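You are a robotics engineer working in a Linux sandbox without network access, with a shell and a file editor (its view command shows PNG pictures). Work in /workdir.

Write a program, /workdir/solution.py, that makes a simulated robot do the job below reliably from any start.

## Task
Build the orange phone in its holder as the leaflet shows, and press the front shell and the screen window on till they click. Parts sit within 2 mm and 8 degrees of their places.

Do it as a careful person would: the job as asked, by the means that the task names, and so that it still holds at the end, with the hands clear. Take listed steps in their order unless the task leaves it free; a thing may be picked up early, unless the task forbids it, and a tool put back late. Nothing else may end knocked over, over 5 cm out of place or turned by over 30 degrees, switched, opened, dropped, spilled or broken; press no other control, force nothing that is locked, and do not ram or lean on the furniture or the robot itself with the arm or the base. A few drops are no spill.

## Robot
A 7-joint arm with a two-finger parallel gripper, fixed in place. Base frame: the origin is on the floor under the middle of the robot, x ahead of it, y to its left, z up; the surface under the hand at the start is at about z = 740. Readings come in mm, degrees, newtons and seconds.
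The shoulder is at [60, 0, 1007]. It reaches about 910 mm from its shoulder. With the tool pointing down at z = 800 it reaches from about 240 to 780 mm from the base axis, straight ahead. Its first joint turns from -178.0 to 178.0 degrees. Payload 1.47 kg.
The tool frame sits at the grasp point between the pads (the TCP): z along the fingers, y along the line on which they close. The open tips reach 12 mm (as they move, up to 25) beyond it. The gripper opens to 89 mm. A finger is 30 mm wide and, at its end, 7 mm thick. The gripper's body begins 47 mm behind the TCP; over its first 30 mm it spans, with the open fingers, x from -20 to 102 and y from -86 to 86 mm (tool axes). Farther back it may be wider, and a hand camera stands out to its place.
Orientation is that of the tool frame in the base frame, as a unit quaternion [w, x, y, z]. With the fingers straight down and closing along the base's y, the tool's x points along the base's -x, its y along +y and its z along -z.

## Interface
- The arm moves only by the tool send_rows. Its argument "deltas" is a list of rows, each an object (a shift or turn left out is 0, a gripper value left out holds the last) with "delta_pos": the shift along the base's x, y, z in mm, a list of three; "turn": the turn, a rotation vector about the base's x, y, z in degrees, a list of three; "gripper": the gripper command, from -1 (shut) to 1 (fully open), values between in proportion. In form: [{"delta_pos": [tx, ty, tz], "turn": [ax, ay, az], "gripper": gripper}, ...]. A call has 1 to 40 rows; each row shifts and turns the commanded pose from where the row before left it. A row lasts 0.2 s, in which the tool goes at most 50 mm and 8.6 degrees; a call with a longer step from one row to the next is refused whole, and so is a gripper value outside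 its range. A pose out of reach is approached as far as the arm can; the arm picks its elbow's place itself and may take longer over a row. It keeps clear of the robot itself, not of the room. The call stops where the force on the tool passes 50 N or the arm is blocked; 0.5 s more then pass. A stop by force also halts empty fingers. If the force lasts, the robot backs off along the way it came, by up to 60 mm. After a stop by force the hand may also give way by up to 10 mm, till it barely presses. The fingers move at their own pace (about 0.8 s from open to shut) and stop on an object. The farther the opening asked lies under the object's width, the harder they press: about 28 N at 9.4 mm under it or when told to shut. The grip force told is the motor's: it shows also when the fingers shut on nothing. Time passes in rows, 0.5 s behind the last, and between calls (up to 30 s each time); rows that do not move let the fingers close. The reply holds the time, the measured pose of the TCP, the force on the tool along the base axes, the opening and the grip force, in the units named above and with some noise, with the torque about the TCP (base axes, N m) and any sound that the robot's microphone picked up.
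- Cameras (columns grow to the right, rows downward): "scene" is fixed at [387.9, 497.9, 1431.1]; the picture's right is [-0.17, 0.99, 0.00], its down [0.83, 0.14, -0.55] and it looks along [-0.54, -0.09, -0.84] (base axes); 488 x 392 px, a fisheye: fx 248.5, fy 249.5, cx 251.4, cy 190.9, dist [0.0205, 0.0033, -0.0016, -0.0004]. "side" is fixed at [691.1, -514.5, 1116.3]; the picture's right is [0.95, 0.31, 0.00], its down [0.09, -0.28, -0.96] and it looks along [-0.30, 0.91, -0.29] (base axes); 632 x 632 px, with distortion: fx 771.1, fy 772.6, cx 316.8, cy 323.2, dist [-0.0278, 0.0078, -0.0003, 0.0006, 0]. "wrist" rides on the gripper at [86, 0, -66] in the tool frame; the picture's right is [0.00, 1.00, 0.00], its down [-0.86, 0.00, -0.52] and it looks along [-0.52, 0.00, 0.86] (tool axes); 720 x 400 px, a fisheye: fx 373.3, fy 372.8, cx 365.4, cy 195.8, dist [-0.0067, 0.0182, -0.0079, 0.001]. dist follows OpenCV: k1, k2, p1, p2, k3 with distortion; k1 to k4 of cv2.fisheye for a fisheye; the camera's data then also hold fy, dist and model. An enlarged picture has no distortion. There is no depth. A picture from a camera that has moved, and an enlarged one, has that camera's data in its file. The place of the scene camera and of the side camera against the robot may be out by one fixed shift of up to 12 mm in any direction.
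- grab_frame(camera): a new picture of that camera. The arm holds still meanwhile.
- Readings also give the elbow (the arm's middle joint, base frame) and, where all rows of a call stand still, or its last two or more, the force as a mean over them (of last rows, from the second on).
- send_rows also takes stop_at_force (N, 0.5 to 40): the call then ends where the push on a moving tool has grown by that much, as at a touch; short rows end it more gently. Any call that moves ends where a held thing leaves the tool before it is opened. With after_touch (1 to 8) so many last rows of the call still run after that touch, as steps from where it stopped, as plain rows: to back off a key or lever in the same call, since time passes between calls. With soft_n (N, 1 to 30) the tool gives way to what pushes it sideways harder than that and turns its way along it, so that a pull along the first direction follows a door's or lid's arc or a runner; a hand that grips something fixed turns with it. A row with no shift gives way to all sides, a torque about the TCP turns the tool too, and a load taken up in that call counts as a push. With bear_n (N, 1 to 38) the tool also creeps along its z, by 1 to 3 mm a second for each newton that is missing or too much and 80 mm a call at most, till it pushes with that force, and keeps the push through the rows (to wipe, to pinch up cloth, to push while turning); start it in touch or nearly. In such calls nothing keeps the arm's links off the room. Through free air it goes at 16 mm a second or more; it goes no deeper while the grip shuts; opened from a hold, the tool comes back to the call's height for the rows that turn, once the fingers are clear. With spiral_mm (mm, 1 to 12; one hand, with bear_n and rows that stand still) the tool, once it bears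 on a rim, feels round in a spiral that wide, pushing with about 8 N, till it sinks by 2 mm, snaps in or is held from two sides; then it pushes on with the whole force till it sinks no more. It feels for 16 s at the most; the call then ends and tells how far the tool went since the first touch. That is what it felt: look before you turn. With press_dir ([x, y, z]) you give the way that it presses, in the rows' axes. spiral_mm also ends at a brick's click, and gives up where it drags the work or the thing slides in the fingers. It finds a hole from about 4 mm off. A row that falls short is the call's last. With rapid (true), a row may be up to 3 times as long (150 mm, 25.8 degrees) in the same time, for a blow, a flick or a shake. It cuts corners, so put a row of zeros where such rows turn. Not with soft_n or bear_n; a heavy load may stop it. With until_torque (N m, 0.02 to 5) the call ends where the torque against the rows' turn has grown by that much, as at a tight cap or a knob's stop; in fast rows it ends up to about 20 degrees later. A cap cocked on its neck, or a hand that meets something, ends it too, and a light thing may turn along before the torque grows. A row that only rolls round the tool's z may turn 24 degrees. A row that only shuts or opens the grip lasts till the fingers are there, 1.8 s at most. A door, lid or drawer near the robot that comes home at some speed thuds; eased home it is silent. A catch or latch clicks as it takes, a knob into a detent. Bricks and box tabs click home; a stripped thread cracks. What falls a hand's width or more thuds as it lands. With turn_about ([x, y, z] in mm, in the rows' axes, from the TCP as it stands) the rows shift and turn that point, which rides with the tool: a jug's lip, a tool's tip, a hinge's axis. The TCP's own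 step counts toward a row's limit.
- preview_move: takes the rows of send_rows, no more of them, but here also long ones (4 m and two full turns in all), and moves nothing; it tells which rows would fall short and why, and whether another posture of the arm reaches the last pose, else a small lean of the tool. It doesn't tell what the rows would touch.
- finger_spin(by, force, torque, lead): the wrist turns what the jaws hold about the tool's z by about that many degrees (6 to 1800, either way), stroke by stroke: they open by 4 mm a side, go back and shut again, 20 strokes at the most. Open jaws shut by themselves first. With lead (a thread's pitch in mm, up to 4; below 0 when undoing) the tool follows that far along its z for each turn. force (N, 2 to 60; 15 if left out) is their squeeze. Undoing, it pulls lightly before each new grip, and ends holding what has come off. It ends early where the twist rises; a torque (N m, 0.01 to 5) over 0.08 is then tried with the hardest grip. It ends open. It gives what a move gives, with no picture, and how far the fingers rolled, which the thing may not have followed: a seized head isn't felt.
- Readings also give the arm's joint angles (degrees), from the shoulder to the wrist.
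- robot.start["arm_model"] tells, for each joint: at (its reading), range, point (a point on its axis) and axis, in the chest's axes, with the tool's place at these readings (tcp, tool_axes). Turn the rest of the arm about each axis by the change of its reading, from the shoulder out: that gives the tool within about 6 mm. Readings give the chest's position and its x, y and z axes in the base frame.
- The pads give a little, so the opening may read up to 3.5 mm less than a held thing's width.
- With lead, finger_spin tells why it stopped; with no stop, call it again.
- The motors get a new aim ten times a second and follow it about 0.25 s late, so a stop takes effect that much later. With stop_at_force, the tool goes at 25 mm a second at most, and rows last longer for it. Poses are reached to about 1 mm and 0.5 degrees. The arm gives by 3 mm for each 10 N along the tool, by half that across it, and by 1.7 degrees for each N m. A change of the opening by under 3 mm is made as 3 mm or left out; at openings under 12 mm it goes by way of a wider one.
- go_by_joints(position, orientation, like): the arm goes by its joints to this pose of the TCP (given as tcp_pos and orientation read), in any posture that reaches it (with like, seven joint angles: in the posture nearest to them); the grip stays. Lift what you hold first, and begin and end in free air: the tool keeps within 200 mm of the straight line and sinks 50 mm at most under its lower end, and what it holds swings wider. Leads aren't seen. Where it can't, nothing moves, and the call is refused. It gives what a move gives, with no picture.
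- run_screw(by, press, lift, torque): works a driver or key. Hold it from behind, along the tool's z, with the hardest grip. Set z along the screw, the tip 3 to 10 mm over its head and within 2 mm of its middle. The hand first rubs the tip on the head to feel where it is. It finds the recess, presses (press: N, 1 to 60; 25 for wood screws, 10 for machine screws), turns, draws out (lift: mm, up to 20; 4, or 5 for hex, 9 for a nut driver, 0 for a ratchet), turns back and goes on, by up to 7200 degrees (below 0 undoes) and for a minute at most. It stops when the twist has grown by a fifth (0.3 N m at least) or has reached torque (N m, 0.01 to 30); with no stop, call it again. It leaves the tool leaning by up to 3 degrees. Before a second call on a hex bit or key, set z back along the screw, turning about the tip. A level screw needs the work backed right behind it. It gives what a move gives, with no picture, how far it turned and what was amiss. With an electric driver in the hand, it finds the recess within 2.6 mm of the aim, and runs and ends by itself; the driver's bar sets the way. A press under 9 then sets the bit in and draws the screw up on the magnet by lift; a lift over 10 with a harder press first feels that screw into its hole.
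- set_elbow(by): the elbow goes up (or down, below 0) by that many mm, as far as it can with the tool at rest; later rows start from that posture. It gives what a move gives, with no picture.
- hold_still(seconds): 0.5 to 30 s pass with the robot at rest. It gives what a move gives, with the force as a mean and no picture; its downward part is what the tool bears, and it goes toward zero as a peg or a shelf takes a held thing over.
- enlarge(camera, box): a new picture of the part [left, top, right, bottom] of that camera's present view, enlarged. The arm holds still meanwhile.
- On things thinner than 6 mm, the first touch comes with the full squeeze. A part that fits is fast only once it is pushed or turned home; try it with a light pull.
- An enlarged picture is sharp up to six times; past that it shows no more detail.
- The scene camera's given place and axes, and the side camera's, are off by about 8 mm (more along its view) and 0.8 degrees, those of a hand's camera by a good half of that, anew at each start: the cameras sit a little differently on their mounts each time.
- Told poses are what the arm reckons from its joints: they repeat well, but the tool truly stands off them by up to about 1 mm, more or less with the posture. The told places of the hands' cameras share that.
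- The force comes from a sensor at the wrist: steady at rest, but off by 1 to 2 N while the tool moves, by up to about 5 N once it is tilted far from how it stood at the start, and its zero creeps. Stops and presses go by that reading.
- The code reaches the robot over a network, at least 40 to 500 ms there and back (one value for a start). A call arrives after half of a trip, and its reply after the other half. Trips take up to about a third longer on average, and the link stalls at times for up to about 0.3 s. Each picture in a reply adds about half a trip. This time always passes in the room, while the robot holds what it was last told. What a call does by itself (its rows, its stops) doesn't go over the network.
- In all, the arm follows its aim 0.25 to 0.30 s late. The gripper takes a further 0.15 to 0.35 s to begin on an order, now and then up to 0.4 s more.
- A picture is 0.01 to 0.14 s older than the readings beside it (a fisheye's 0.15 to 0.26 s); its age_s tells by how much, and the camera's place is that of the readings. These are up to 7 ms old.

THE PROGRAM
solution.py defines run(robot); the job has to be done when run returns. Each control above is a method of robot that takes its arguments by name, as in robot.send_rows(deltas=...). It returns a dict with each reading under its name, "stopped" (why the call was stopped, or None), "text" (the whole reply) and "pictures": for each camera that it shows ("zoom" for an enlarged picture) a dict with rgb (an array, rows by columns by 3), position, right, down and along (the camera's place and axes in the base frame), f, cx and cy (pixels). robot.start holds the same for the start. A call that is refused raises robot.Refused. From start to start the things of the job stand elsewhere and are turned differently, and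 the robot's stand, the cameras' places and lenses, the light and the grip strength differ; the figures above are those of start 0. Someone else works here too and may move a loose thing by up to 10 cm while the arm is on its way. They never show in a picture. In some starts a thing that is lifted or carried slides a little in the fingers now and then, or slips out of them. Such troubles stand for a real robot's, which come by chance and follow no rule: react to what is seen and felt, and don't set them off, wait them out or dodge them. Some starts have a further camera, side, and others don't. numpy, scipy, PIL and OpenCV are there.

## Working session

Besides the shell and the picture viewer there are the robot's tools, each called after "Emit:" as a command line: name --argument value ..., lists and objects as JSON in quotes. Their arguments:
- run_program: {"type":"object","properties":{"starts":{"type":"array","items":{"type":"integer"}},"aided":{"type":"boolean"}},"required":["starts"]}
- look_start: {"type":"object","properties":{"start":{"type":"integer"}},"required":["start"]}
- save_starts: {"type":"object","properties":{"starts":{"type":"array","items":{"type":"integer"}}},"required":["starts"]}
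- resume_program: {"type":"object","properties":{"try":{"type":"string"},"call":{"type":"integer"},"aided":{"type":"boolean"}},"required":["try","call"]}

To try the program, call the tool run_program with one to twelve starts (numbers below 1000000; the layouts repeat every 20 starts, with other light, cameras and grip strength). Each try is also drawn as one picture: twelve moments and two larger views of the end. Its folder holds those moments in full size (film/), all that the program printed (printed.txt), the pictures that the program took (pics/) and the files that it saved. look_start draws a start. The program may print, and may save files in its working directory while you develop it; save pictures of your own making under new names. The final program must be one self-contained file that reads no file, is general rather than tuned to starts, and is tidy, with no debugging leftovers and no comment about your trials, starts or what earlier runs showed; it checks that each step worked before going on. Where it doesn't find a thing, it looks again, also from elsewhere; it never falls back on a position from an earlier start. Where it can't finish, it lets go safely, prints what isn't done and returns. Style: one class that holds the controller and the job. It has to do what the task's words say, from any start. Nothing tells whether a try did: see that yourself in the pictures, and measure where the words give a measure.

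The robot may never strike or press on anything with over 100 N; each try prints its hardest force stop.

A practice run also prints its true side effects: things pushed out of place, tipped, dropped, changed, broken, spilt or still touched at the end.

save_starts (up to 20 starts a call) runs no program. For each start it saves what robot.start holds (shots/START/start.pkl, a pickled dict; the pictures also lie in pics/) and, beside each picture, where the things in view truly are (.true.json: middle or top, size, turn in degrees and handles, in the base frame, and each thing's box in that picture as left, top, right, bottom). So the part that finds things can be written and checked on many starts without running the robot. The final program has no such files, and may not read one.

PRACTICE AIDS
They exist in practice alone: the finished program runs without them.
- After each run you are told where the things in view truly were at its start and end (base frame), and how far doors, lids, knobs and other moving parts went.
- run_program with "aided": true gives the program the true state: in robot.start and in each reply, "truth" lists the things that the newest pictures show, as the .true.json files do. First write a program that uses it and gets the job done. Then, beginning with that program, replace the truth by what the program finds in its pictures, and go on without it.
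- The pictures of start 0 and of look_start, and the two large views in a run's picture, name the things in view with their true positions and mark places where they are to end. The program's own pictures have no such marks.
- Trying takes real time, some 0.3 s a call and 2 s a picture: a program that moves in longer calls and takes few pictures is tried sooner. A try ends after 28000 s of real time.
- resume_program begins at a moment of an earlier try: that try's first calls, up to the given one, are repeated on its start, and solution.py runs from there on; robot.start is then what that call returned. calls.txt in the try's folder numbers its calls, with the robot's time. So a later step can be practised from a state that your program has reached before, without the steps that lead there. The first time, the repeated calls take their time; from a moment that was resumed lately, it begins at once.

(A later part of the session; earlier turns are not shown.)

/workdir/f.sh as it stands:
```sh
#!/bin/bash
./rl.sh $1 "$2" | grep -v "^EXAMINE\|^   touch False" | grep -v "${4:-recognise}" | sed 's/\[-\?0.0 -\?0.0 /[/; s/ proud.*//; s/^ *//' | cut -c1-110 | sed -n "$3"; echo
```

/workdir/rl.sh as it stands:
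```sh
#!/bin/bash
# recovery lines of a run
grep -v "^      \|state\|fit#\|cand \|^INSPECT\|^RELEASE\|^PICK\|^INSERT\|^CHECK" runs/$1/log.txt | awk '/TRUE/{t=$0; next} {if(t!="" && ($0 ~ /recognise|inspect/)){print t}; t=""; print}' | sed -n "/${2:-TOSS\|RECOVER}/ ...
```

Emit:
run_program --starts '[1228,1229,1230,1231]' --aided true

```text
start 1228: the program ran to its end; ended at 2711 s after 845 calls; force stops 0; side effects: none; picture: runs/038_start1228/film.png
truly, at the start (base frame, mm): rear housing middle [506.0, 114.0, 752.0], turned -89.0 degrees; phone cell middle [556.0, -191.0, 756.0], turned -90.0 degrees; ringer middle [560.0, -251.0, 756.0], turned -90.0 degrees; vibrator motor middle [424.0, -195.0, 756.0], turned -90.0 degrees; rear camera middle [424.0, -255.0, 756.0], turned -90.0 degrees; torch diode middle [374.0, -195.0, 756.0], turned -90.0 degrees; torch diode middle [374.0, -255.0, 756.0], turned -90.0 degrees; earphone connector middle [420.0, -315.0, 756.0], turned -90.0 degrees; aerial strip middle [480.0, -219.0, 756.0], turned -90.0 degrees; charging connector middle [372.0, -315.0, 756.0], turned -90.0 degrees; mouthpiece capsule middle [324.0, -195.0, 756.0], turned -90.0 degrees; main board middle [524.0, -317.0, 754.0], turned -90.0 degrees; phone screen middle [380.0, 112.0, 755.0], turned -89.0 degrees; earpiece middle [324.0, -255.0, 755.0], turned -90.0 degrees; call key strip middle [308.0, 19.0, 757.0], turned -89.0 degrees; number pad middle [303.0, 111.0, 757.0], turned -89.0 degrees
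truly, at the end (base frame, mm): rear housing middle [464.0, -90.0, 756.0], turned -90.0 degrees; phone cell middle [556.0, -194.0, 756.0], turned -90.0 degrees; ringer middle [471.0, 114.0, 749.0], turned 76.0 degrees; vibrator motor middle [425.0, -198.0, 756.0], turned -91.0 degrees; rear camera middle [424.0, -257.0, 756.0], turned -91.0 degrees; torch diode middle [375.0, -197.0, 756.0], turned -91.0 degrees; torch diode middle [374.0, -257.0, 756.0], turned -91.0 degrees; earphone connector middle [419.0, -317.0, 756.0], turned -91.0 degrees; aerial strip middle [480.0, -222.0, 756.0], turned -91.0 degrees; charging connector middle [371.0, -317.0, 756.0], turned -91.0 degrees; mouthpiece capsule middle [325.0, -197.0, 756.0], turned -91.0 degrees; main board middle [470.0, -140.0, 750.0], turned -91.0 degrees; phone screen middle [380.0, 112.0, 755.0], turned -89.0 degrees; earpiece middle [324.0, -256.0, 755.0], turned -91.0 degrees; call key strip middle [308.0, 19.0, 757.0], turned -89.0 degrees; number pad middle [303.0, 111.0, 757.0], turned -89.0 degrees
toss drag noswing noswing noswing noswing noswing noswing noswing noswing noswing noswing noswing noswing noswing noswing noswing noswing noswing noswing noswing noswing noswing noswing noswing noswing noswing noswing noswing noswing noswing noswing noswing noswing drag noswing noswing noswing noswing noswing noswing noswing noswing noswing noswing noswing noswing noswing noswing FAIL ringer:1/18R11 toss drag drag drag drag drag drag drag drag drag drag drag drag FAIL board:1/0R12 | fitted 2

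start 1229: the program ran to its end; ended at 650 s after 279 calls; force stops 0; side effects: none; picture: runs/038_start1229/film.png
truly, at the start (base frame, mm): rear housing middle [421.0, 448.0, 752.0], turned -47.0 degrees; phone cell middle [648.0, 251.0, 756.0], turned -44.0 degrees; ringer middle [694.0, 212.0, 756.0], turned -44.0 degrees; vibrator motor middle [560.0, 153.0, 756.0], turned -44.0 degrees; rear camera middle [603.0, 112.0, 756.0], turned -44.0 degrees; torch diode middle [525.0, 117.0, 756.0], turned -44.0 degrees; torch diode middle [568.0, 76.0, 756.0], turned -44.0 degrees; earphone connector middle [643.0, 67.0, 756.0], turned -44.0 degrees; aerial strip middle [616.0, 177.0, 756.0], turned -44.0 degrees; charging connector middle [610.0, 32.0, 756.0], turned -44.0 degrees; mouthpiece capsule middle [490.0, 81.0, 756.0], turned -44.0 degrees; main board middle [717.0, 140.0, 754.0], turned -44.0 degrees; phone screen middle [329.0, 361.0, 755.0], turned -47.0 degrees; earpiece middle [533.0, 40.0, 755.0], turned -44.0 degrees; call key strip middle [339.0, 244.0, 757.0], turned -47.0 degrees; number pad middle [273.0, 308.0, 757.0], turned -47.0 degrees
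truly, at the end (base frame, mm): rear housing middle [533.0, 264.0, 756.0], turned -45.0 degrees; phone cell middle [649.0, 251.0, 756.0], turned -43.0 degrees; ringer middle [694.0, 212.0, 756.0], turned -44.0 degrees; vibrator motor middle [560.0, 153.0, 756.0], turned -44.0 degrees; rear camera middle [603.0, 112.0, 756.0], turned -44.0 degrees; torch diode middle [525.0, 117.0, 756.0], turned -44.0 degrees; torch diode middle [584.0, 299.0, 755.0], turned -45.0 degrees; earphone connector middle [643.0, 67.0, 756.0], turned -44.0 degrees; aerial strip middle [616.0, 177.0, 756.0], turned -44.0 degrees; charging connector middle [610.0, 32.0, 756.0], turned -44.0 degrees; mouthpiece capsule middle [490.0, 81.0, 756.0], turned -44.0 degrees; main board middle [533.0, 265.0, 760.0], turned -45.0 degrees; phone screen middle [329.0, 361.0, 755.0], turned -47.0 degrees; earpiece middle [533.0, 40.0, 755.0], turned -44.0 degrees; call key strip middle [339.0, 244.0, 757.0], turned -47.0 degrees; number pad middle [273.0, 308.0, 757.0], turned -47.0 degrees
toss drag right d:2/5R3 toss drag board:2/3R2 | fitted 3

start 1230: the program ran to its end; ended at 621 s after 250 calls; force stops 0; side effects: none; picture: runs/038_start1230/film.png
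truly, at the start (base frame, mm): rear housing middle [524.0, 483.0, 752.0], turned -47.0 degrees; phone cell middle [782.0, 282.0, 756.0], turned -45.0 degrees; ringer middle [827.0, 243.0, 756.0], turned -45.0 degrees; vibrator motor middle [691.0, 187.0, 756.0], turned -45.0 degrees; rear camera middle [734.0, 144.0, 756.0], turned -45.0 degrees; torch diode middle [656.0, 151.0, 756.0], turned -45.0 degrees; torch diode middle [698.0, 109.0, 756.0], turned -45.0 degrees; earphone connector middle [773.0, 99.0, 756.0], turned -45.0 degrees; aerial strip middle [748.0, 209.0, 756.0], turned -45.0 degrees; charging connector middle [739.0, 65.0, 756.0], turned -45.0 degrees; mouthpiece capsule middle [620.0, 116.0, 756.0], turned -45.0 degrees; main board middle [848.0, 171.0, 754.0], turned -45.0 degrees; phone screen middle [431.0, 397.0, 755.0], turned -47.0 degrees; earpiece middle [663.0, 74.0, 755.0], turned -45.0 degrees; call key strip middle [439.0, 279.0, 757.0], turned -47.0 degrees; number pad middle [375.0, 345.0, 757.0], turned -47.0 degrees
truly, at the end (base frame, mm): rear housing middle [639.0, 300.0, 756.0], turned -45.0 degrees; phone cell middle [782.0, 282.0, 756.0], turned -45.0 degrees; ringer middle [828.0, 242.0, 756.0], turned -45.0 degrees; vibrator motor middle [692.0, 185.0, 756.0], turned -45.0 degrees; rear camera middle [735.0, 143.0, 756.0], turned -45.0 degrees; torch diode middle [657.0, 150.0, 756.0], turned -45.0 degrees; torch diode middle [699.0, 107.0, 756.0], turned -45.0 degrees; earphone connector middle [774.0, 98.0, 756.0], turned -45.0 degrees; aerial strip middle [749.0, 208.0, 756.0], turned -45.0 degrees; charging connector middle [591.0, 262.0, 755.0], turned -45.0 degrees; mouthpiece capsule middle [622.0, 114.0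, 756.0], turned -45.0 degrees; main board middle [639.0, 299.0, 760.0], turned -45.0 degrees; phone screen middle [431.0, 397.0, 755.0], turned -47.0 degrees; earpiece middle [664.0, 72.0, 755.0], turned -45.0 degrees; call key strip middle [439.0, 279.0, 757.0], turned -47.0 degrees; number pad middle [375.0, 345.0, 757.0], turned -47.0 degrees
toss drag chargin:2/3R2 toss drag board:2/3R2 | fitted 3

start 1231: the program ran to its end; ended at 801 s after 274 calls; force stops 0; side effects: none; picture: runs/038_start1231/film.png
truly, at the start (base frame, mm): rear housing middle [384.0, 409.0, 752.0], turned -46.0 degrees; phone cell middle [629.0, 217.0, 756.0], turned -42.0 degrees; ringer middle [676.0, 180.0, 756.0], turned -42.0 degrees; vibrator motor middle [543.0, 117.0, 756.0], turned -42.0 degrees; rear camera middle [588.0, 77.0, 756.0], turned -42.0 degrees; torch diode middle [510.0, 80.0, 756.0], turned -42.0 degrees; torch diode middle [554.0, 40.0, 756.0], turned -42.0 degrees; earphone connector middle [629.0, 33.0, 756.0], turned -42.0 degrees; aerial strip middle [599.0, 142.0, 756.0], turned -42.0 degrees; charging connector middle [597.0, -2.0, 756.0], turned -42.0 degrees; mouthpiece capsule middle [476.0, 43.0, 756.0], turned -42.0 degrees; main board middle [701.0, 109.0, 754.0], turned -42.0 degrees; phone screen middle [294.0, 321.0, 755.0], turned -46.0 degrees; earpiece middle [520.0, 3.0, 755.0], turned -42.0 degrees; call key strip middle [305.0, 203.0, 757.0], turned -46.0 degrees; number pad middle [239.0, 267.0, 757.0], turned -46.0 degrees
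truly, at the end (base frame, mm): rear housing middle [498.0, 229.0, 756.0], turned -45.0 degrees; phone cell middle [600.0, 173.0, 753.0], turned -38.0 degrees; ringer middle [671.0, 176.0, 756.0], turned -41.0 degrees; vibrator motor middle [540.0, 110.0, 756.0], turned -43.0 degrees; rear camera middle [585.0, 71.0, 756.0], turned -41.0 degrees; torch diode middle [506.0, 73.0, 756.0], turned -41.0 degrees; torch diode middle [552.0, 34.0, 756.0], turned -41.0 degrees; earphone connector middle [627.0, 28.0, 756.0], turned -41.0 degrees; aerial strip middle [463.0, 194.0, 755.0], turned 135.0 degrees; charging connector middle [595.0, -8.0, 756.0], turned -41.0 degrees; mouthpiece capsule middle [473.0, 36.0, 756.0], turned -41.0 degrees; main board middle [498.0, 228.0, 760.0], turned -45.0 degrees; phone screen middle [294.0, 321.0, 755.0], turned -46.0 degrees; earpiece middle [518.0, -4.0, 755.0], turned -41.0 degrees; call key strip middle [305.0, 203.0, 757.0], turned -46.0 degrees; number pad middle [239.0, 267.0, 757.0], turned -46.0 degrees
toss drag aerial:2/3R2 toss drag drag board:2/3R4 | fitted 3
```

```bash
cd /workdir && ./f.sh 038_start1228 "TOSS ringer" 1,70p "recognise\|NOSWING"; grep -c NOSWING runs/038_start1228/log.txt
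```

```text
TOSS ringer [-22.1 16.4 0] -20
RECOVER ringer
arrivals#87 ['[163.0 96]']
TRUE [-52.7 -5.8 -5] yaw 73 tilt 159 [738.0, 753.0]
examine None
arrivals#93 ['[182.6 145]', '[160.8 97]', '[33.3 -25]']
TRUE [-52.7 -5.8 -5] yaw 73 tilt 159 [738.0, 753.0]
examine None
TRUE [-52.7 -5.8 -5] yaw 73 tilt 159 [738.0, 753.0]
examine None
arrivals#99 []
arrivals#101 ['[-54.8 -0]', '[-211.4 -88]', '[-34.8 4]', '[-123.5 -59]']
TRUE [-52.7 -5.8 -5] yaw 73 tilt 159 [738.0, 753.0]
examine ('back', '[-52.3 -5.4 -10][-0]')
RESCUE ('ringer', 'back') [-52.3 -5.4 -10][-0] 0
touch True tip -4.1
drag True [-52.3 -13.4 -10][-0]
TRUE [-52.7 -11.8 -7] yaw 72 tilt 180 [740.0, 746.0]
examine None
TRUE [-52.7 -11.8 -7] yaw 72 tilt 180 [740.0, 746.0]
examine None
arrivals#120 ['[-54.8 3]', '[-56.0 -16]']
TRUE [-52.7 -11.8 -7] yaw 72 tilt 180 [740.0, 746.0]
examine None
TRUE [-52.7 -11.8 -7] yaw 72 tilt 180 [740.0, 746.0]
examine None
arrivals#126 ['[160.8 97]']
TRUE [-52.7 -11.8 -7] yaw 72 tilt 180 [740.0, 746.0]
examine None
arrivals#132 []
arrivals#134 ['[-55.1 -6]', '[-217.3 -94]', '[-34.7 3]', '[-124.1 -59]']
TRUE [-52.7 -11.8 -7] yaw 72 tilt 180 [740.0, 746.0]
examine None
TRUE [-52.7 -11.8 -7] yaw 72 tilt 180 [740.0, 746.0]
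examine None
TRUE [-52.7 -11.8 -7] yaw 72 tilt 180 [740.0, 746.0]
examine None
TRUE [-52.7 -11.8 -7] yaw 72 tilt 180 [740.0, 746.0]
examine None
arrivals#154 ['[-58.0 -15]', '[-191.9 -103]']
TRUE [-52.7 -11.8 -7] yaw 72 tilt 180 [740.0, 746.0]
examine None
TRUE [-52.7 -11.8 -7] yaw 72 tilt 180 [740.0, 746.0]
examine None
recover False
RECOVER ringer
TRUE [-52.7 -11.8 -7] yaw 72 tilt 180 [740.0, 746.0]
examine None
TRUE [-52.7 -11.8 -7] yaw 72 tilt 180 [740.0, 746.0]
examine None
arrivals#175 ['[-54.9 3]', '[-56.0 -16]']
TRUE [-52.7 -11.8 -7] yaw 72 tilt 180 [740.0, 746.0]
examine None
TRUE [-52.7 -11.8 -7] yaw 72 tilt 180 [740.0, 746.0]
examine None
arrivals#181 ['[160.8 97]']
TRUE [-52.7 -11.8 -7] yaw 72 tilt 180 [740.0, 746.0]
examine None
arrivals#187 []
arrivals#189 ['[-55.0 -6]', '[-34.7 3]', '[-216.6 -89]', '[-123.9 -59]', '[-204.7 116]']
TRUE [-52.7 -11.8 -7] yaw 72 tilt 180 [740.0, 746.0]
examine ('back', '[-52.9 -12.3 -10][0]')
TRUE [-52.7 -11.8 -7] yaw 72 tilt 180 [740.0, 746.0]
examine None
TRUE [-52.7 -11.8 -7] yaw 72 tilt 180 [740.0, 746.0]
examine None
TRUE [-52.7 -11.8 -7] yaw 72 tilt 180 [740.0, 746.0]
examine None
arrivals#205 []
RESCUE ('ringer', 'back') [-52.9 -12.3 -10][0] 0

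46
```

```bash
cd /workdir && ./f.sh 038_start1228 "TOSS board" 1,50p; grep -B5 "   drag True" runs/038_start1228/log.txt | grep "send" | cut -c1-150 | tail -40
```

```text
TOSS board [35.3 9.4 0] 14.34351100175474
RECOVER board
arrivals#564 ['[42.3 10]', '[227.6 67]']
TRUE [45.3 11.8 0] yaw -0 tilt 23 [740.0, 762.0]
examine ('top', '[45.8 11.9 -0][-0.2 22.4 -0]')
RESCUE ('board', 'top') [45.8 11.9 -0][-0.2 22.4 -0] 0
touch True tip 2.1
drag True [22.6 -148.5 -0][-0.2 22.4 -0]
TRUE [46.2 5.8 0] yaw -0 tilt 23 [740.0, 762.0]
examine None
arrivals#583 []
TRUE [46.2 5.8 0] yaw -0 tilt 23 [740.0, 762.0]
TRUE [46.2 5.8 0] yaw -0 tilt 23 [740.0, 762.0]
examine ('top', '[46.3 5.5 -0][-0.1 22.5 -0]')
RESCUE ('board', 'top') [46.3 5.5 -0][-0.1 22.5 -0] 1
grips []
touch True tip 1.9
drag True [22.8 -148.6 -0][-0.1 22.5 -0]
TRUE [46.2 5.8 0] yaw -0 tilt 23 [740.0, 762.0]
examine None
arrivals#602 []
TRUE [46.2 5.8 0] yaw -0 tilt 23 [740.0, 762.0]
TRUE [46.2 5.8 0] yaw -0 tilt 23 [740.0, 762.0]
examine ('top', '[46.6 5.5 0][-0.1 22.4 -0]')
RESCUE ('board', 'top') [46.6 5.5 0][-0.1 22.4 -0] 2
grips []
touch True tip 2.1
drag True [23.0 -148.6 0][-0.1 22.4 -0]
TRUE [46.2 5.8 0] yaw -0 tilt 23 [740.0, 762.0]
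examine None
arrivals#621 []
TRUE [46.2 5.8 0] yaw -0 tilt 23 [740.0, 762.0]
TRUE [46.2 5.8 0] yaw -0 tilt 23 [740.0, 762.0]
examine ('top', '[46.5 5.4 -0][-0.1 22.3 -0]')
RESCUE ('board', 'top') [46.5 5.4 -0][-0.1 22.3 -0] 3
grips []
touch True tip 1.9
drag True [23.0 -148.6 -0][-0.1 22.3 -0]
TRUE [47.2 5.8 0] yaw -0 tilt 23 [740.0, 762.0]
examine None
arrivals#642 []
TRUE [47.2 5.8 0] yaw -0 tilt 23 [740.0, 762.0]
TRUE [47.2 5.8 0] yaw -0 tilt 23 [740.0, 762.0]
examine ('top', '[46.9 5.4 -0][-0.1 22.1 -0]')
RESCUE ('board', 'top') [46.9 5.4 -0][-0.1 22.1 -0] 4
grips []
touch True tip 2.1
drag True [23.1 -148.6 -0][-0.1 22.1 -0]
TRUE [47.2 5.8 0] yaw -0 tilt 23 [740.0, 762.0]
examine None

      611 send t=1706.3 p=[387.1, -138.7, 773.6] F=[1.6, -4.0, -0.2] o=0.0   
      612 send t=1715.1 p=[312.6, -129.2, 768.7] F=[0.7, -2.8, 3.8] o=0.0   
      613 send t=1717.7 p=[313.0, -114.6, 768.7] F=[-0.1, -3.2, 4.1] o=0.0   
      614 send t=1719.2 p=[313.7, -114.1, 786.0] F=[0.1, -0.7, 0.0] o=0.0   
      632 send t=1798.9 p=[387.2, -138.8, 775.0] F=[2.3, -5.5, -1.0] o=0.0   
      633 send t=1807.6 p=[312.5, -128.8, 768.6] F=[0.7, -3.5, 4.2] o=0.0   
      634 send t=1810.2 p=[312.8, -114.5, 768.6] F=[1.0, -3.3, 3.9] o=0.0   
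      635 send t=1811.7 p=[313.3, -114.3, 786.6] F=[0.5, -1.2, 0.3] o=0.0   
      651 send t=1887.2 p=[386.3, -138.8, 773.9] F=[0.9, -2.5, 0.7] o=0.0   
      652 send t=1896.0 p=[312.2, -129.2, 768.8] F=[0.1, -3.4, 4.2] o=0.0   
      653 send t=1898.5 p=[312.0, -115.2, 768.9] F=[0.7, -3.4, 4.4] o=0.0   
      654 send t=1900.1 p=[312.5, -114.0, 786.0] F=[0.3, -1.0, 0.4] o=0.0   
      670 send t=1976.5 p=[387.2, -138.7, 772.8] F=[0.0, -1.5, 0.8] o=0.0   
      671 send t=1985.3 p=[312.7, -129.3, 768.7] F=[-0.3, -3.5, 4.4] o=0.0   
      672 send t=1987.9 p=[313.2, -114.3, 768.7] F=[-0.3, -0.8, 4.1] o=0.0   
      673 send t=1989.4 p=[313.1, -114.2, 785.8] F=[-0.1, -1.2, 0.7] o=0.0   
      713 send t=2166.7 p=[386.6, -139.0, 776.2] F=[0.7, -2.9, 0.4] o=0.0   
      714 send t=2175.4 p=[312.1, -129.5, 768.8] F=[-0.6, -3.2, 4.6] o=0.0   
      715 send t=2178.0 p=[312.0, -114.6, 768.8] F=[0.1, -3.0, 4.6] o=0.0   
      716 send t=2179.6 p=[312.2, -114.4, 786.4] F=[-0.2, -0.5, 0.9] o=0.0   
      732 send t=2250.1 p=[386.5, -138.9, 773.6] F=[0.6, -2.3, 0.8] o=0.0   
      733 send t=2258.9 p=[312.2, -129.5, 768.7] F=[0.3, -2.8, 4.1] o=0.0   
      734 send t=2261.5 p=[312.5, -115.0, 768.6] F=[0.0, -3.3, 4.0] o=0.0   
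      735 send t=2263.0 p=[311.8, -114.7, 786.6] F=[-0.1, -1.2, 0.7] o=0.0   
      751 send t=2332.4 p=[385.9, -138.8, 774.4] F=[-0.2, -1.7, 0.8] o=0.0   
      752 send t=2341.2 p=[312.5, -129.5, 769.0] F=[0.7, -2.7, 4.0] o=0.0   
      753 send t=2343.8 p=[312.3, -115.5, 768.7] F=[-0.1, -2.5, 4.3] o=0.0   
      754 send t=2345.3 p=[311.7, -115.1, 786.3] F=[-0.3, -1.2, 0.4] o=0.0   
      772 send t=2416.3 p=[386.5, -138.8, 774.8] F=[0.1, -1.7, 0.7] o=0.0   
      773 send t=2425.1 p=[312.2, -129.4, 768.7] F=[-0.1, -2.7, 4.4] o=0.0   
      774 send t=2427.7 p=[312.6, -115.0, 768.6] F=[0.1, -2.6, 3.8] o=0.0   
      775 send t=2429.2 p=[312.3, -114.6, 786.5] F=[-0.2, -0.8, 1.3] o=0.0   
      793 send t=2506.7 p=[385.4, -139.9, 774.0] F=[0.0, -0.9, 1.3] o=0.0   
      794 send t=2515.5 p=[312.2, -130.8, 768.7] F=[-0.2, -2.9, 4.4] o=0.0   
      795 send t=2518.0 p=[312.6, -116.1, 768.7] F=[0.0, -2.0, 4.7] o=0.0   
      796 send t=2519.6 p=[312.6, -115.8, 785.5] F=[-0.3, -1.1, 1.2] o=0.0   
      814 send t=2589.9 p=[387.3, -139.7, 776.3] F=[0.1, -1.2, 0.6] o=0.0   
      815 send t=2598.7 p=[312.9, -130.0, 768.8] F=[-0.1, -2.0, 4.9] o=0.0   
      816 send t=2601.3 p=[312.8, -114.9, 768.8] F=[0.2, -1.3, 1.4] o=0.0   
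      817 send t=2602.8 p=[313.3, -115.1, 786.8] F=[-0.1, -1.2, 1.0] o=0.0   
```

```bash
cd /workdir && grep -n "TOSS board" runs/038_start1228/log.txt; awk '/TOSS board/{on=1} on' runs/038_start1228/log.txt | grep -v "fit#" | sed -n 1,48p | cut -c1-150; awk '/TOSS board/{on=1} on' runs/038_start1228/log.txt | grep -A1 "TRUE" | grep -o "fit#[0-9]*" | head -12
```

```text
1010:TOSS board [35.39 9.41 0.00] 14.374351100175474
TOSS board [35.39 9.41 0.00] 14.374351100175474
      559 send t=1488.4 p=[473.7, -125.7, 795.9] F=[-0.9, -1.2, 1.1] o=49.9 [62, 35, -79, 141, 72, 41, -82]  
      560 send t=1489.8 p=[473.8, -125.7, 796.0] F=[-0.7, -1.2, 0.9] o=57.6   
RELEASE board
      561 send t=1491.1 p=[473.8, -125.7, 796.0] F=[-0.7, -1.1, 1.2] o=62.4   
      562 send t=1492.7 p=[473.5, -125.6, 814.7] F=[-0.9, -1.1, 0.7] o=62.4   
RECOVER board
   state 562
      563 send t=1496.9 p=[456.4, -205.4, 942.5] F=[-1.4, -0.5, 0.8] o=88.3 [82, 35, -120, 144, 70, 51, -82]  
   TRUE [45.31 11.89 0.64] yaw -0 tilt 23 [740.0, 762.0]
   arrivals#564 ['[42.37 10.79]', '[227.61 67.83]']
EXAMINE [41.13 10.44 -8.36][0.00 -0.00 -0.00] 3.5
      565 send t=1501.2 p=[436.4, -132.0, 843.9] F=[-1.2, -1.2, 0.7] o=88.3 [89, 34, -106, 156, 94, 38, -92]  
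   TRUE [45.31 11.89 0.64] yaw -0 tilt 23 [740.0, 762.0]
   recognise 0.88 top [45.87 11.83 -0.81][-0.24 22.48 -0.00]
      567 send t=1509.1 p=[437.0, -177.3, 844.9] F=[-0.8, -0.9, 1.2] o=88.3 [77, 30, -103, 152, 90, 38, -98]  
   TRUE [45.31 11.89 0.64] yaw -0 tilt 23 [740.0, 762.0]
   examine ('top', '[45.87 11.90 -0.79][-0.24 22.48 -0.00]')
RESCUE ('board', 'top') [45.87 11.90 -0.79][-0.24 22.48 -0.00] 0
      569 send t=1512.7 p=[461.6, -227.9, 942.0] F=[-1.1, -1.2, 1.0] o=88.3 [75, 33, -115, 140, 71, 51, -85]  
   TRUE [45.31 11.89 0.64] yaw -0 tilt 23 [740.0, 762.0]
      571 send t=1524.4 p=[474.3, -137.3, 789.7] F=[0.5, -1.3, 0.4] o=0.0 [44, 83, -87, 100, 58, 103, 123]  
      572 send t=1528.8 p=[474.5, -137.9, 780.9] F=[0.1, -2.6, 1.2] o=0.0  T18 
   touch True tip 2.13 proud -7.37
      573 send t=1537.5 p=[393.7, -138.4, 777.6] F=[2.0, -3.9, 3.1] o=0.0   
      574 send t=1546.3 p=[312.4, -134.5, 768.8] F=[0.7, -3.1, 3.9] o=0.0   
      575 send t=1549.5 p=[312.2, -114.7, 768.7] F=[0.8, -3.2, 3.7] o=0.0   
RELEASE board
      576 send t=1551.0 p=[312.6, -115.3, 785.3] F=[0.2, -1.2, 0.4] o=0.0   
   drag True [22.65 -148.53 -0.79][-0.24 22.48 -0.00]
EXAMINE [22.65 -148.53 -0.79][-0.24 22.48 -0.00] 8
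      577 send t=1552.2 p=[312.3, -115.1, 801.8] F=[0.7, -1.5, 0.3] o=0.0   
      578 send t=1553.3 p=[312.4, -114.9, 870.5] F=[0.3, -1.5, 0.3] o=0.0   
      579 go_b t=1555.0 p=[312.5, -114.9, 870.0] F=[0.0, -1.8, 0.4] o=0.0 [76, 43, -99, 138, 25, 81, 133]  
      580 send t=1564.2 p=[312.9, -114.8, 859.0] F=[-0.8, -1.2, 0.7] o=88.8 [105, 58, -127, 168, 60, 60, -70]  
   TRUE [46.29 5.89 0.64] yaw -0 tilt 23 [740.0, 762.0]
   recognise 0.18 top [46.47 -117.87 -0.05][5.57 24.34 2.66]
   examine None
      582 send t=1573.6 p=[461.1, -228.5, 942.6] F=[-1.3, -1.0, 0.9] o=88.8 [81, 27, -120, 141, 66, 46, -83]  
   TRUE [46.29 5.89 0.64] yaw -0 tilt 23 [740.0, 762.0]
   arrivals#583 []
   cand board [('1.00', '[47.65 6.03]', 0), ('0.71', '[59.66 7.00]', 3), ('0.67', '[47.47 -19.94]', 0)]
EXAMINE [43.52 4.70 -10.36][0.00 0.00 0.17] 3.5
      584 send t=1580.0 p=[430.2, -134.4, 842.1] F=[-1.4, -1.1, 0.3] o=88.8 [94, 27, -110, 157, 91, 31, -94]  
   TRUE [46.29 5.89 0.64] yaw -0 tilt 23 [740.0, 762.0]
   recognise 0.80 top [46.35 5.62 -0.81][-0.18 22.52 -0.21]
      586 send t=1589.4 p=[430.2, -179.8, 841.9] F=[-1.1, -1.0, 0.5] o=88.8 [82, 21, -108, 153, 86, 30, -99]  
   TRUE [46.29 5.89 0.64] yaw -0 tilt 23 [740.0, 762.0]
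fit#157
fit#181
fit#182
fit#206
fit#260
fit#285
fit#309
fit#363
fit#391
fit#415
fit#469
fit#524
```

```bash
cd /workdir && awk '/TOSS ringer/{on=1} /TOSS board/{on=0} on' runs/038_start1228/log.txt | grep -A1 "TRUE" | grep -o "fit#[0-9]*" | tr '\n' ' '; python - <<'E'
import cv2,numpy as np,glob
r='runs/038_start1228/'
print([int(s[-8:-4]) for s in sorted(glob.glob(r+'img*'))][:60])
t=[cv2.resize(cv2.imread(r+'img%04d.jpg'%n),(640,640)) for n in (157,206,260)]
cv2.imwrite('v/a.png',np.hstack(t))
E
```

```text
fit#32 fit#35 fit#38 fit#41 fit#44 fit#45 fit#48 fit#51 fit#54 fit#57 fit#60 fit#63 fit#66 fit#69 fit#72 fit#75 fit#78 fit#81 fit#84 fit#87 fit#90 fit#93 fit#96 fit#97 fit#100 fit#103 fit#106 fit#109 fit#110 fit#113 fit#114 fit#117 fit#118 fit#121 fit#122 fit#125 fit#126 fit#129 fit#130 fit#133 fit#134 fit#137 fit#138 fit#141 fit#142 fit#145 fit#146 fit#149 fit#150 fit#153 [1, 3, 5, 7, 9, 11, 13, 15, 18, 22, 24, 26, 27, 29, 30, 32, 35, 38, 41, 44, 45, 48, 51, 54, 57, 60, 63, 66, 69, 72, 75, 78, 81, 84, 87, 90, 93, 96, 97, 100, 103, 106, 109, 110, 113, 114, 117, 118, 121, 122, 125, 126, 129, 130, 133, 134, 137, 138, 141, 142]
```

View /workdir/v/a.png

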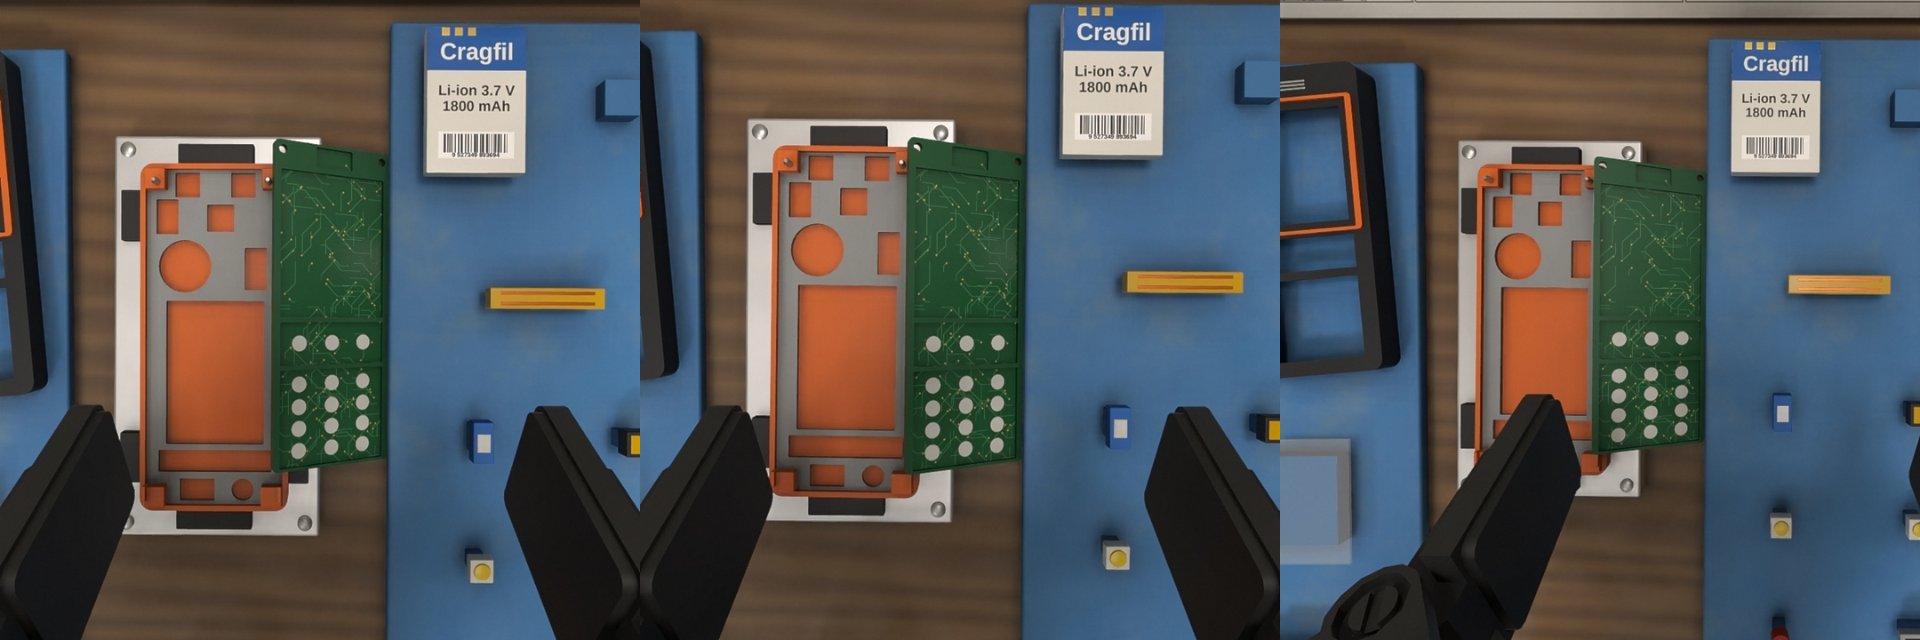

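```bash
cd /workdir && ./f.sh 038_start1228 "TOSS ringer" 1,400p "NOSWING\|arrivals" | awk '/TOSS board/{exit} {print}' | tail -n +58 | cut -c1-100 | uniq | head -100; grep NOSWING runs/038_start1228/log.txt | sed 's/\.[0-9]//g' | awk 'NR%4==1'
```

```text
examine None
TRUE [-52.7 -11.8 -7] yaw 72 tilt 180 [740.0, 746.0]
recognise 0.3 back [-50.5 4.8 -10][0]
examine None
TRUE [-52.7 -11.8 -7] yaw 72 tilt 180 [740.0, 746.0]
recognise 0.3 back [-51.4 -14.0 -10][-0]
examine None
TRUE [-52.7 -11.8 -7] yaw 72 tilt 180 [740.0, 746.0]
recognise 0.1 side [164.2 94.2 2][-90]
examine None
TRUE [-52.7 -11.8 -7] yaw 72 tilt 180 [740.0, 746.0]
recognise 0.5 back [-52.9 -12.3 -11][0]
examine ('back', '[-52.9 -12.3 -10][0]')
TRUE [-52.7 -11.8 -7] yaw 72 tilt 180 [740.0, 746.0]
recognise 0.2 side [-41.5 3.9 -0][89]
examine None
TRUE [-52.7 -11.8 -7] yaw 72 tilt 180 [740.0, 746.0]
recognise 0.1 side [-216.5 -81.7 6][-35]
examine None
TRUE [-52.7 -11.8 -7] yaw 72 tilt 180 [740.0, 746.0]
recognise 0.2 side [-126.4 -53.6 1][0]
examine None
RESCUE ('ringer', 'back') [-52.9 -12.3 -10][0] 0
grips [(90, 32, 0, '0.5'), (90, 45, 0, '0.5'), (-90, 45, 0, '0.5'), (90, 20, 0, '2.9'), (75, 32, 0, 
touch True tip -10.0
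touch True part-seat [-192.1 -19.6 -6] [-0.2 0.5 90]
touch True part-seat [-192.2 -19.6 -6] [-0.2 0.5 90]
TRUE [-203.7 8.6 -1] yaw 163 tilt 180 [746.0, 752.0]
recognise 1.0 back [-203.7 8.4 -4][90]
examine ('back', '[-203.7 8.3 -4][90]')
RESCUE ('ringer', 'back') [-203.7 8.3 -4][90] 0
grips [(0, 58, 88, '0.5'), (0, 20, 0, '0.5'), (15, 20, 0, '0.5'), (30, 20, 0, '0.5'), (90, 20, 0, '0
touch True tip -4.4
touch True part-seat [-181.0 -17.8 6] [0.6 -79.1 86]
touch True part-seat [-181.0 -17.7 6] [0.6 -79.1 86]
TRUE [-186.6 17.5 -1] yaw 118 tilt 180 [746.0, 752.0]
recognise 0.6 back [-186.4 16.9 -4][125]
examine ('back', '[-186.3 16.9 -4][125]')
TRUE [-186.6 17.5 -1] yaw 118 tilt 180 [746.0, 752.0]
recognise 1.0 back [-185.7 17.2 -5][125]
examine ('back', '[-185.7 17.0 -4][125]')
RESCUE ('ringer', 'back') [-185.7 17.0 -4][125] 0
grips [(0, 58, 88, '0.5'), (0, 20, 0, '0.5'), (15, 20, 0, '0.5'), (30, 20, 0, '0.5'), (90, 20, 0, '0
touch True tip -4.5
touch True part-seat [-170.5 -7.9 -2] [0.3 1.6 -3]
TRUE [-182.6 18.5 -1] yaw 20 tilt 180 [746.0, 752.0]
recognise 0.8 back [-182.2 18.3 -6][-2]
examine ('back', '[-182.2 18.9 -4][-2]')
RESCUE ('ringer', 'back') [-182.2 18.9 -4][-2] 0
grips [(0, 58, 88, '0.5'), (0, 20, 0, '0.5'), (15, 20, 0, '0.5'), (30, 20, 0, '0.5'), (45, 20, 0, '0
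touch True tip -4.3
touch True part-seat [-166.5 -8.9 3] [0.5 1.3 -2]
TRUE [-184.6 19.5 -1] yaw -37 tilt 180 [746.0, 752.0]
recognise 0.9 back [-184.0 18.8 -6][-2]
examine ('back', '[-183.9 19.3 -4][-2]')
RESCUE ('ringer', 'back') [-183.9 19.3 -4][-2] 1
grips [(0, 58, 88, '0.5'), (0, 20, 0, '0.5'), (15, 20, 0, '0.5'), (30, 20, 0, '0.5'), (45, 20, 0, '0
touch True tip -4.3
touch True part-seat [-168.3 -9.0 3] [0.1 1.2 -2]
TRUE [-181.6 19.5 -1] yaw -100 tilt 180 [746.0, 752.0]
recognise 1.0 back [-180.5 19.0 -5][-2]
examine ('back', '[-180.5 19.0 -4][-2]')
RESCUE ('ringer', 'back') [-180.5 19.0 -4][-2] 2
grips [(0, 20, 0, '0.5'), (15, 20, 0, '0.5'), (30, 20, 0, '0.5'), (45, 20, 0, '0.5'), (60, 20, 0, '0
touch True tip 1.9
drag True [-176.5 15.0 -4][-2]
TRUE [-176.6 14.5 -1] yaw -101 tilt 180 [746.0, 752.0]
recognise 1.0 back [-176.3 14.4 -5][-2]
examine ('back', '[-176.3 14.4 -4][-2]')
RESCUE ('ringer', 'back') [-176.3 14.4 -4][-2] 3
grips [(0, 20, 0, '0.5'), (15, 20, 0, '0.5'), (30, 20, 0, '0.5'), (45, 20, 0, '0.5'), (60, 20, 0, '0
touch True tip -4.0
touch True part-seat [-191.4 -20.4 -6] [0.0 0.2 60]
touch True part-seat [-191.4 -20.3 -6] [0.0 0.2 60]
TRUE [-203.7 7.6 -1] yaw -38 tilt 180 [746.0, 752.0]
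recognise 1.0 back [-202.9 7.1 -4][60]
examine ('back', '[-202.9 7.1 -4][60]')
RESCUE ('ringer', 'back') [-202.9 7.1 -4][60] 0
grips [(0, 58, 88, '0.5'), (0, 20, 0, '0.5'), (15, 20, 0, '0.5'), (30, 20, 0, '0.5'), (45, 20, 0, '0
touch True tip -4.3
touch True part-seat [-180.1 -19.5 6] [0.9 -79.3 86]
TRUE [-187.6 14.5 -1] yaw -80 tilt 180 [746.0, 752.0]
recognise 1.0 back [-187.7 14.8 -4][125]
examine ('back', '[-187.7 14.7 -4][125]')
RESCUE ('ringer', 'back') [-187.7 14.7 -4][125] 0
grips [(0, 58, 88, '0.5'), (0, 20, 0, '0.5'), (15, 20, 0, '0.5'), (30, 20, 0, '0.5'), (90, 20, 0, '0
touch True tip -4.3
touch True part-seat [-176.4 -16.0 5] [0.8 -78.5 82]
TRUE [-179.6 18.5 -1] yaw -132 tilt 180 [746.0, 752.0]
recognise 0.6 back [-180.4 18.5 -4][122]
examine ('back', '[-180.2 18.8 -4][122]')
TRUE [-179.6 18.5 -1] yaw -132 tilt 180 [746.0, 752.0]
recognise 1.0 back [-179.0 18.8 -5][122]
examine ('back', '[-179.1 18.7 -4][122]')
RESCUE ('ringer', 'back') [-179.1 18.7 -4][122] 1
grips [(0, 20, 0, '0.5'), (60, 20, 0, '0.5'), (75, 20, 0, '0.5'), (90, 20, 0, '0.5'), (-255, 20, 0, 
touch True tip -4.2
touch True part-seat [-191.7 -19.3 -6] [61]
recover False
=> ringer False off  picks 1 touches 18 t=1453 real 863
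   NOSWING [-0, 40, 26, 76, 175, -94, 25]
   NOSWING [1, 39, 23, 77, 175, -95, 20]
   NOSWING [-0, 40, 25, 76, 175, -94, 24]
   NOSWING [-9, 31, 28, 86, 175, -94, 19]
   NOSWING [118, 82, -87, 161, 127, 69, -174]
   NOSWING [165, 30, -146, 166, 32, 11, -10]
   NOSWING [165, 30, -145, 166, 34, 11, -11]
   NOSWING [116, 59, -74, 154, 175, 26, -102]
   NOSWING [118, 81, -88, 161, 125, 69, -175]
   NOSWING [166, 31, -148, 167, 30, 12, -9]
   NOSWING [163, 31, -144, 165, 37, 12, -15]
   NOSWING [167, 30, -151, 166, 26, 11, -7]
```

```bash
cd /workdir && python vf.py 038_start1228 42 46 52 67 110 114 118 122 126 130 134 138 -c 6 -s 320 -z 14; grep "fit#4[5-7] \|fit#5[1-3] " runs/038_start1228/log.txt; grep recognise runs/038_start1228/log.txt | sed -n 4,22p | cut -c1-60
```

```text
   fit#45 ringer/top f=0.03 d=[-0.29 1.19 -0.36] [-0.00 -0.00 0.00] at [-52.61 -12.26 -10.72] [0.00 -0.00 -0.00]
   fit#46 ringer/back f=0.52 d=[-0.35 1.17 -0.92] [-0.00 -0.00 0.00] at [-52.67 -12.28 -11.28] [0.00 -0.00 -0.00]
   fit#47 ringer/side f=0.12 d=[7.94 1.23 -0.10] [0.00 -0.00 -89.90] at [-44.38 -12.22 -10.46] [0.00 0.00 -89.90]
   fit#51 ringer/top f=0.13 d=[3.54 3.45 -0.01] [-0.00 -0.00 0.00] at [-50.21 5.11 -10.37] [0.00 -0.00 0.00]
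   fit#52 ringer/back f=0.18 d=[3.41 3.18 -0.04] [-0.00 0.00 0.00] at [-50.34 4.84 -10.40] [0.00 -0.00 0.00]
   fit#53 ringer/side f=0.15 d=[-0.37 -0.73 0.04] [-0.00 0.00 -151.28] at [-54.12 0.93 -10.32] [0.00 0.00 -151.28]
   recognise 0.89 back [-52.32 -5.45 -8.98][0.00 -0.00 -0.00
   recognise 0.46 back [-52.67 -12.28 -11.28][0.00 -0.00 -0.
   recognise 0.13 side [-41.72 -7.82 -10.58][0.00 -0.00 89.4
   recognise 0.29 back [-50.34 4.84 -10.40][0.00 -0.00 0.00]
   recognise 0.27 top [-53.25 -13.86 -10.28][0.00 -0.00 -0.0
   recognise 0.11 back [158.12 98.04 2.67][0.00 -0.00 -0.00]
   recognise 0.48 top [-52.22 -12.09 -12.85][0.00 -0.00 0.00
   recognise 0.16 side [-216.39 -85.31 6.64][0.00 0.00 -154.
   recognise 0.09 back [-38.91 3.33 -0.63][0.00 -0.00 0.00]
   recognise 0.22 side [-126.37 -53.29 1.64][0.00 -0.00 0.92
   recognise 0.48 back [-52.87 -12.35 -11.32][0.00 -0.00 0.0
   recognise 0.21 back [-191.24 -100.98 6.67][0.00 -0.00 -0.
   recognise 0.47 back [-53.13 -12.20 -11.35][0.00 -0.00 -0.
   recognise 0.13 side [-41.78 -15.84 -10.51][0.00 -0.00 91.
   recognise 0.30 back [-50.59 4.87 -10.43][0.00 -0.00 0.00]
   recognise 0.30 back [-51.45 -14.02 -10.11][0.00 -0.00 -0.
   recognise 0.10 side [164.23 94.28 2.63][0.00 0.00 -90.26]
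   recognise 0.51 back [-52.97 -12.39 -11.38][0.00 -0.00 0.0
   recognise 0.23 side [-41.51 3.97 -0.35][0.00 -0.00 89.98]
```

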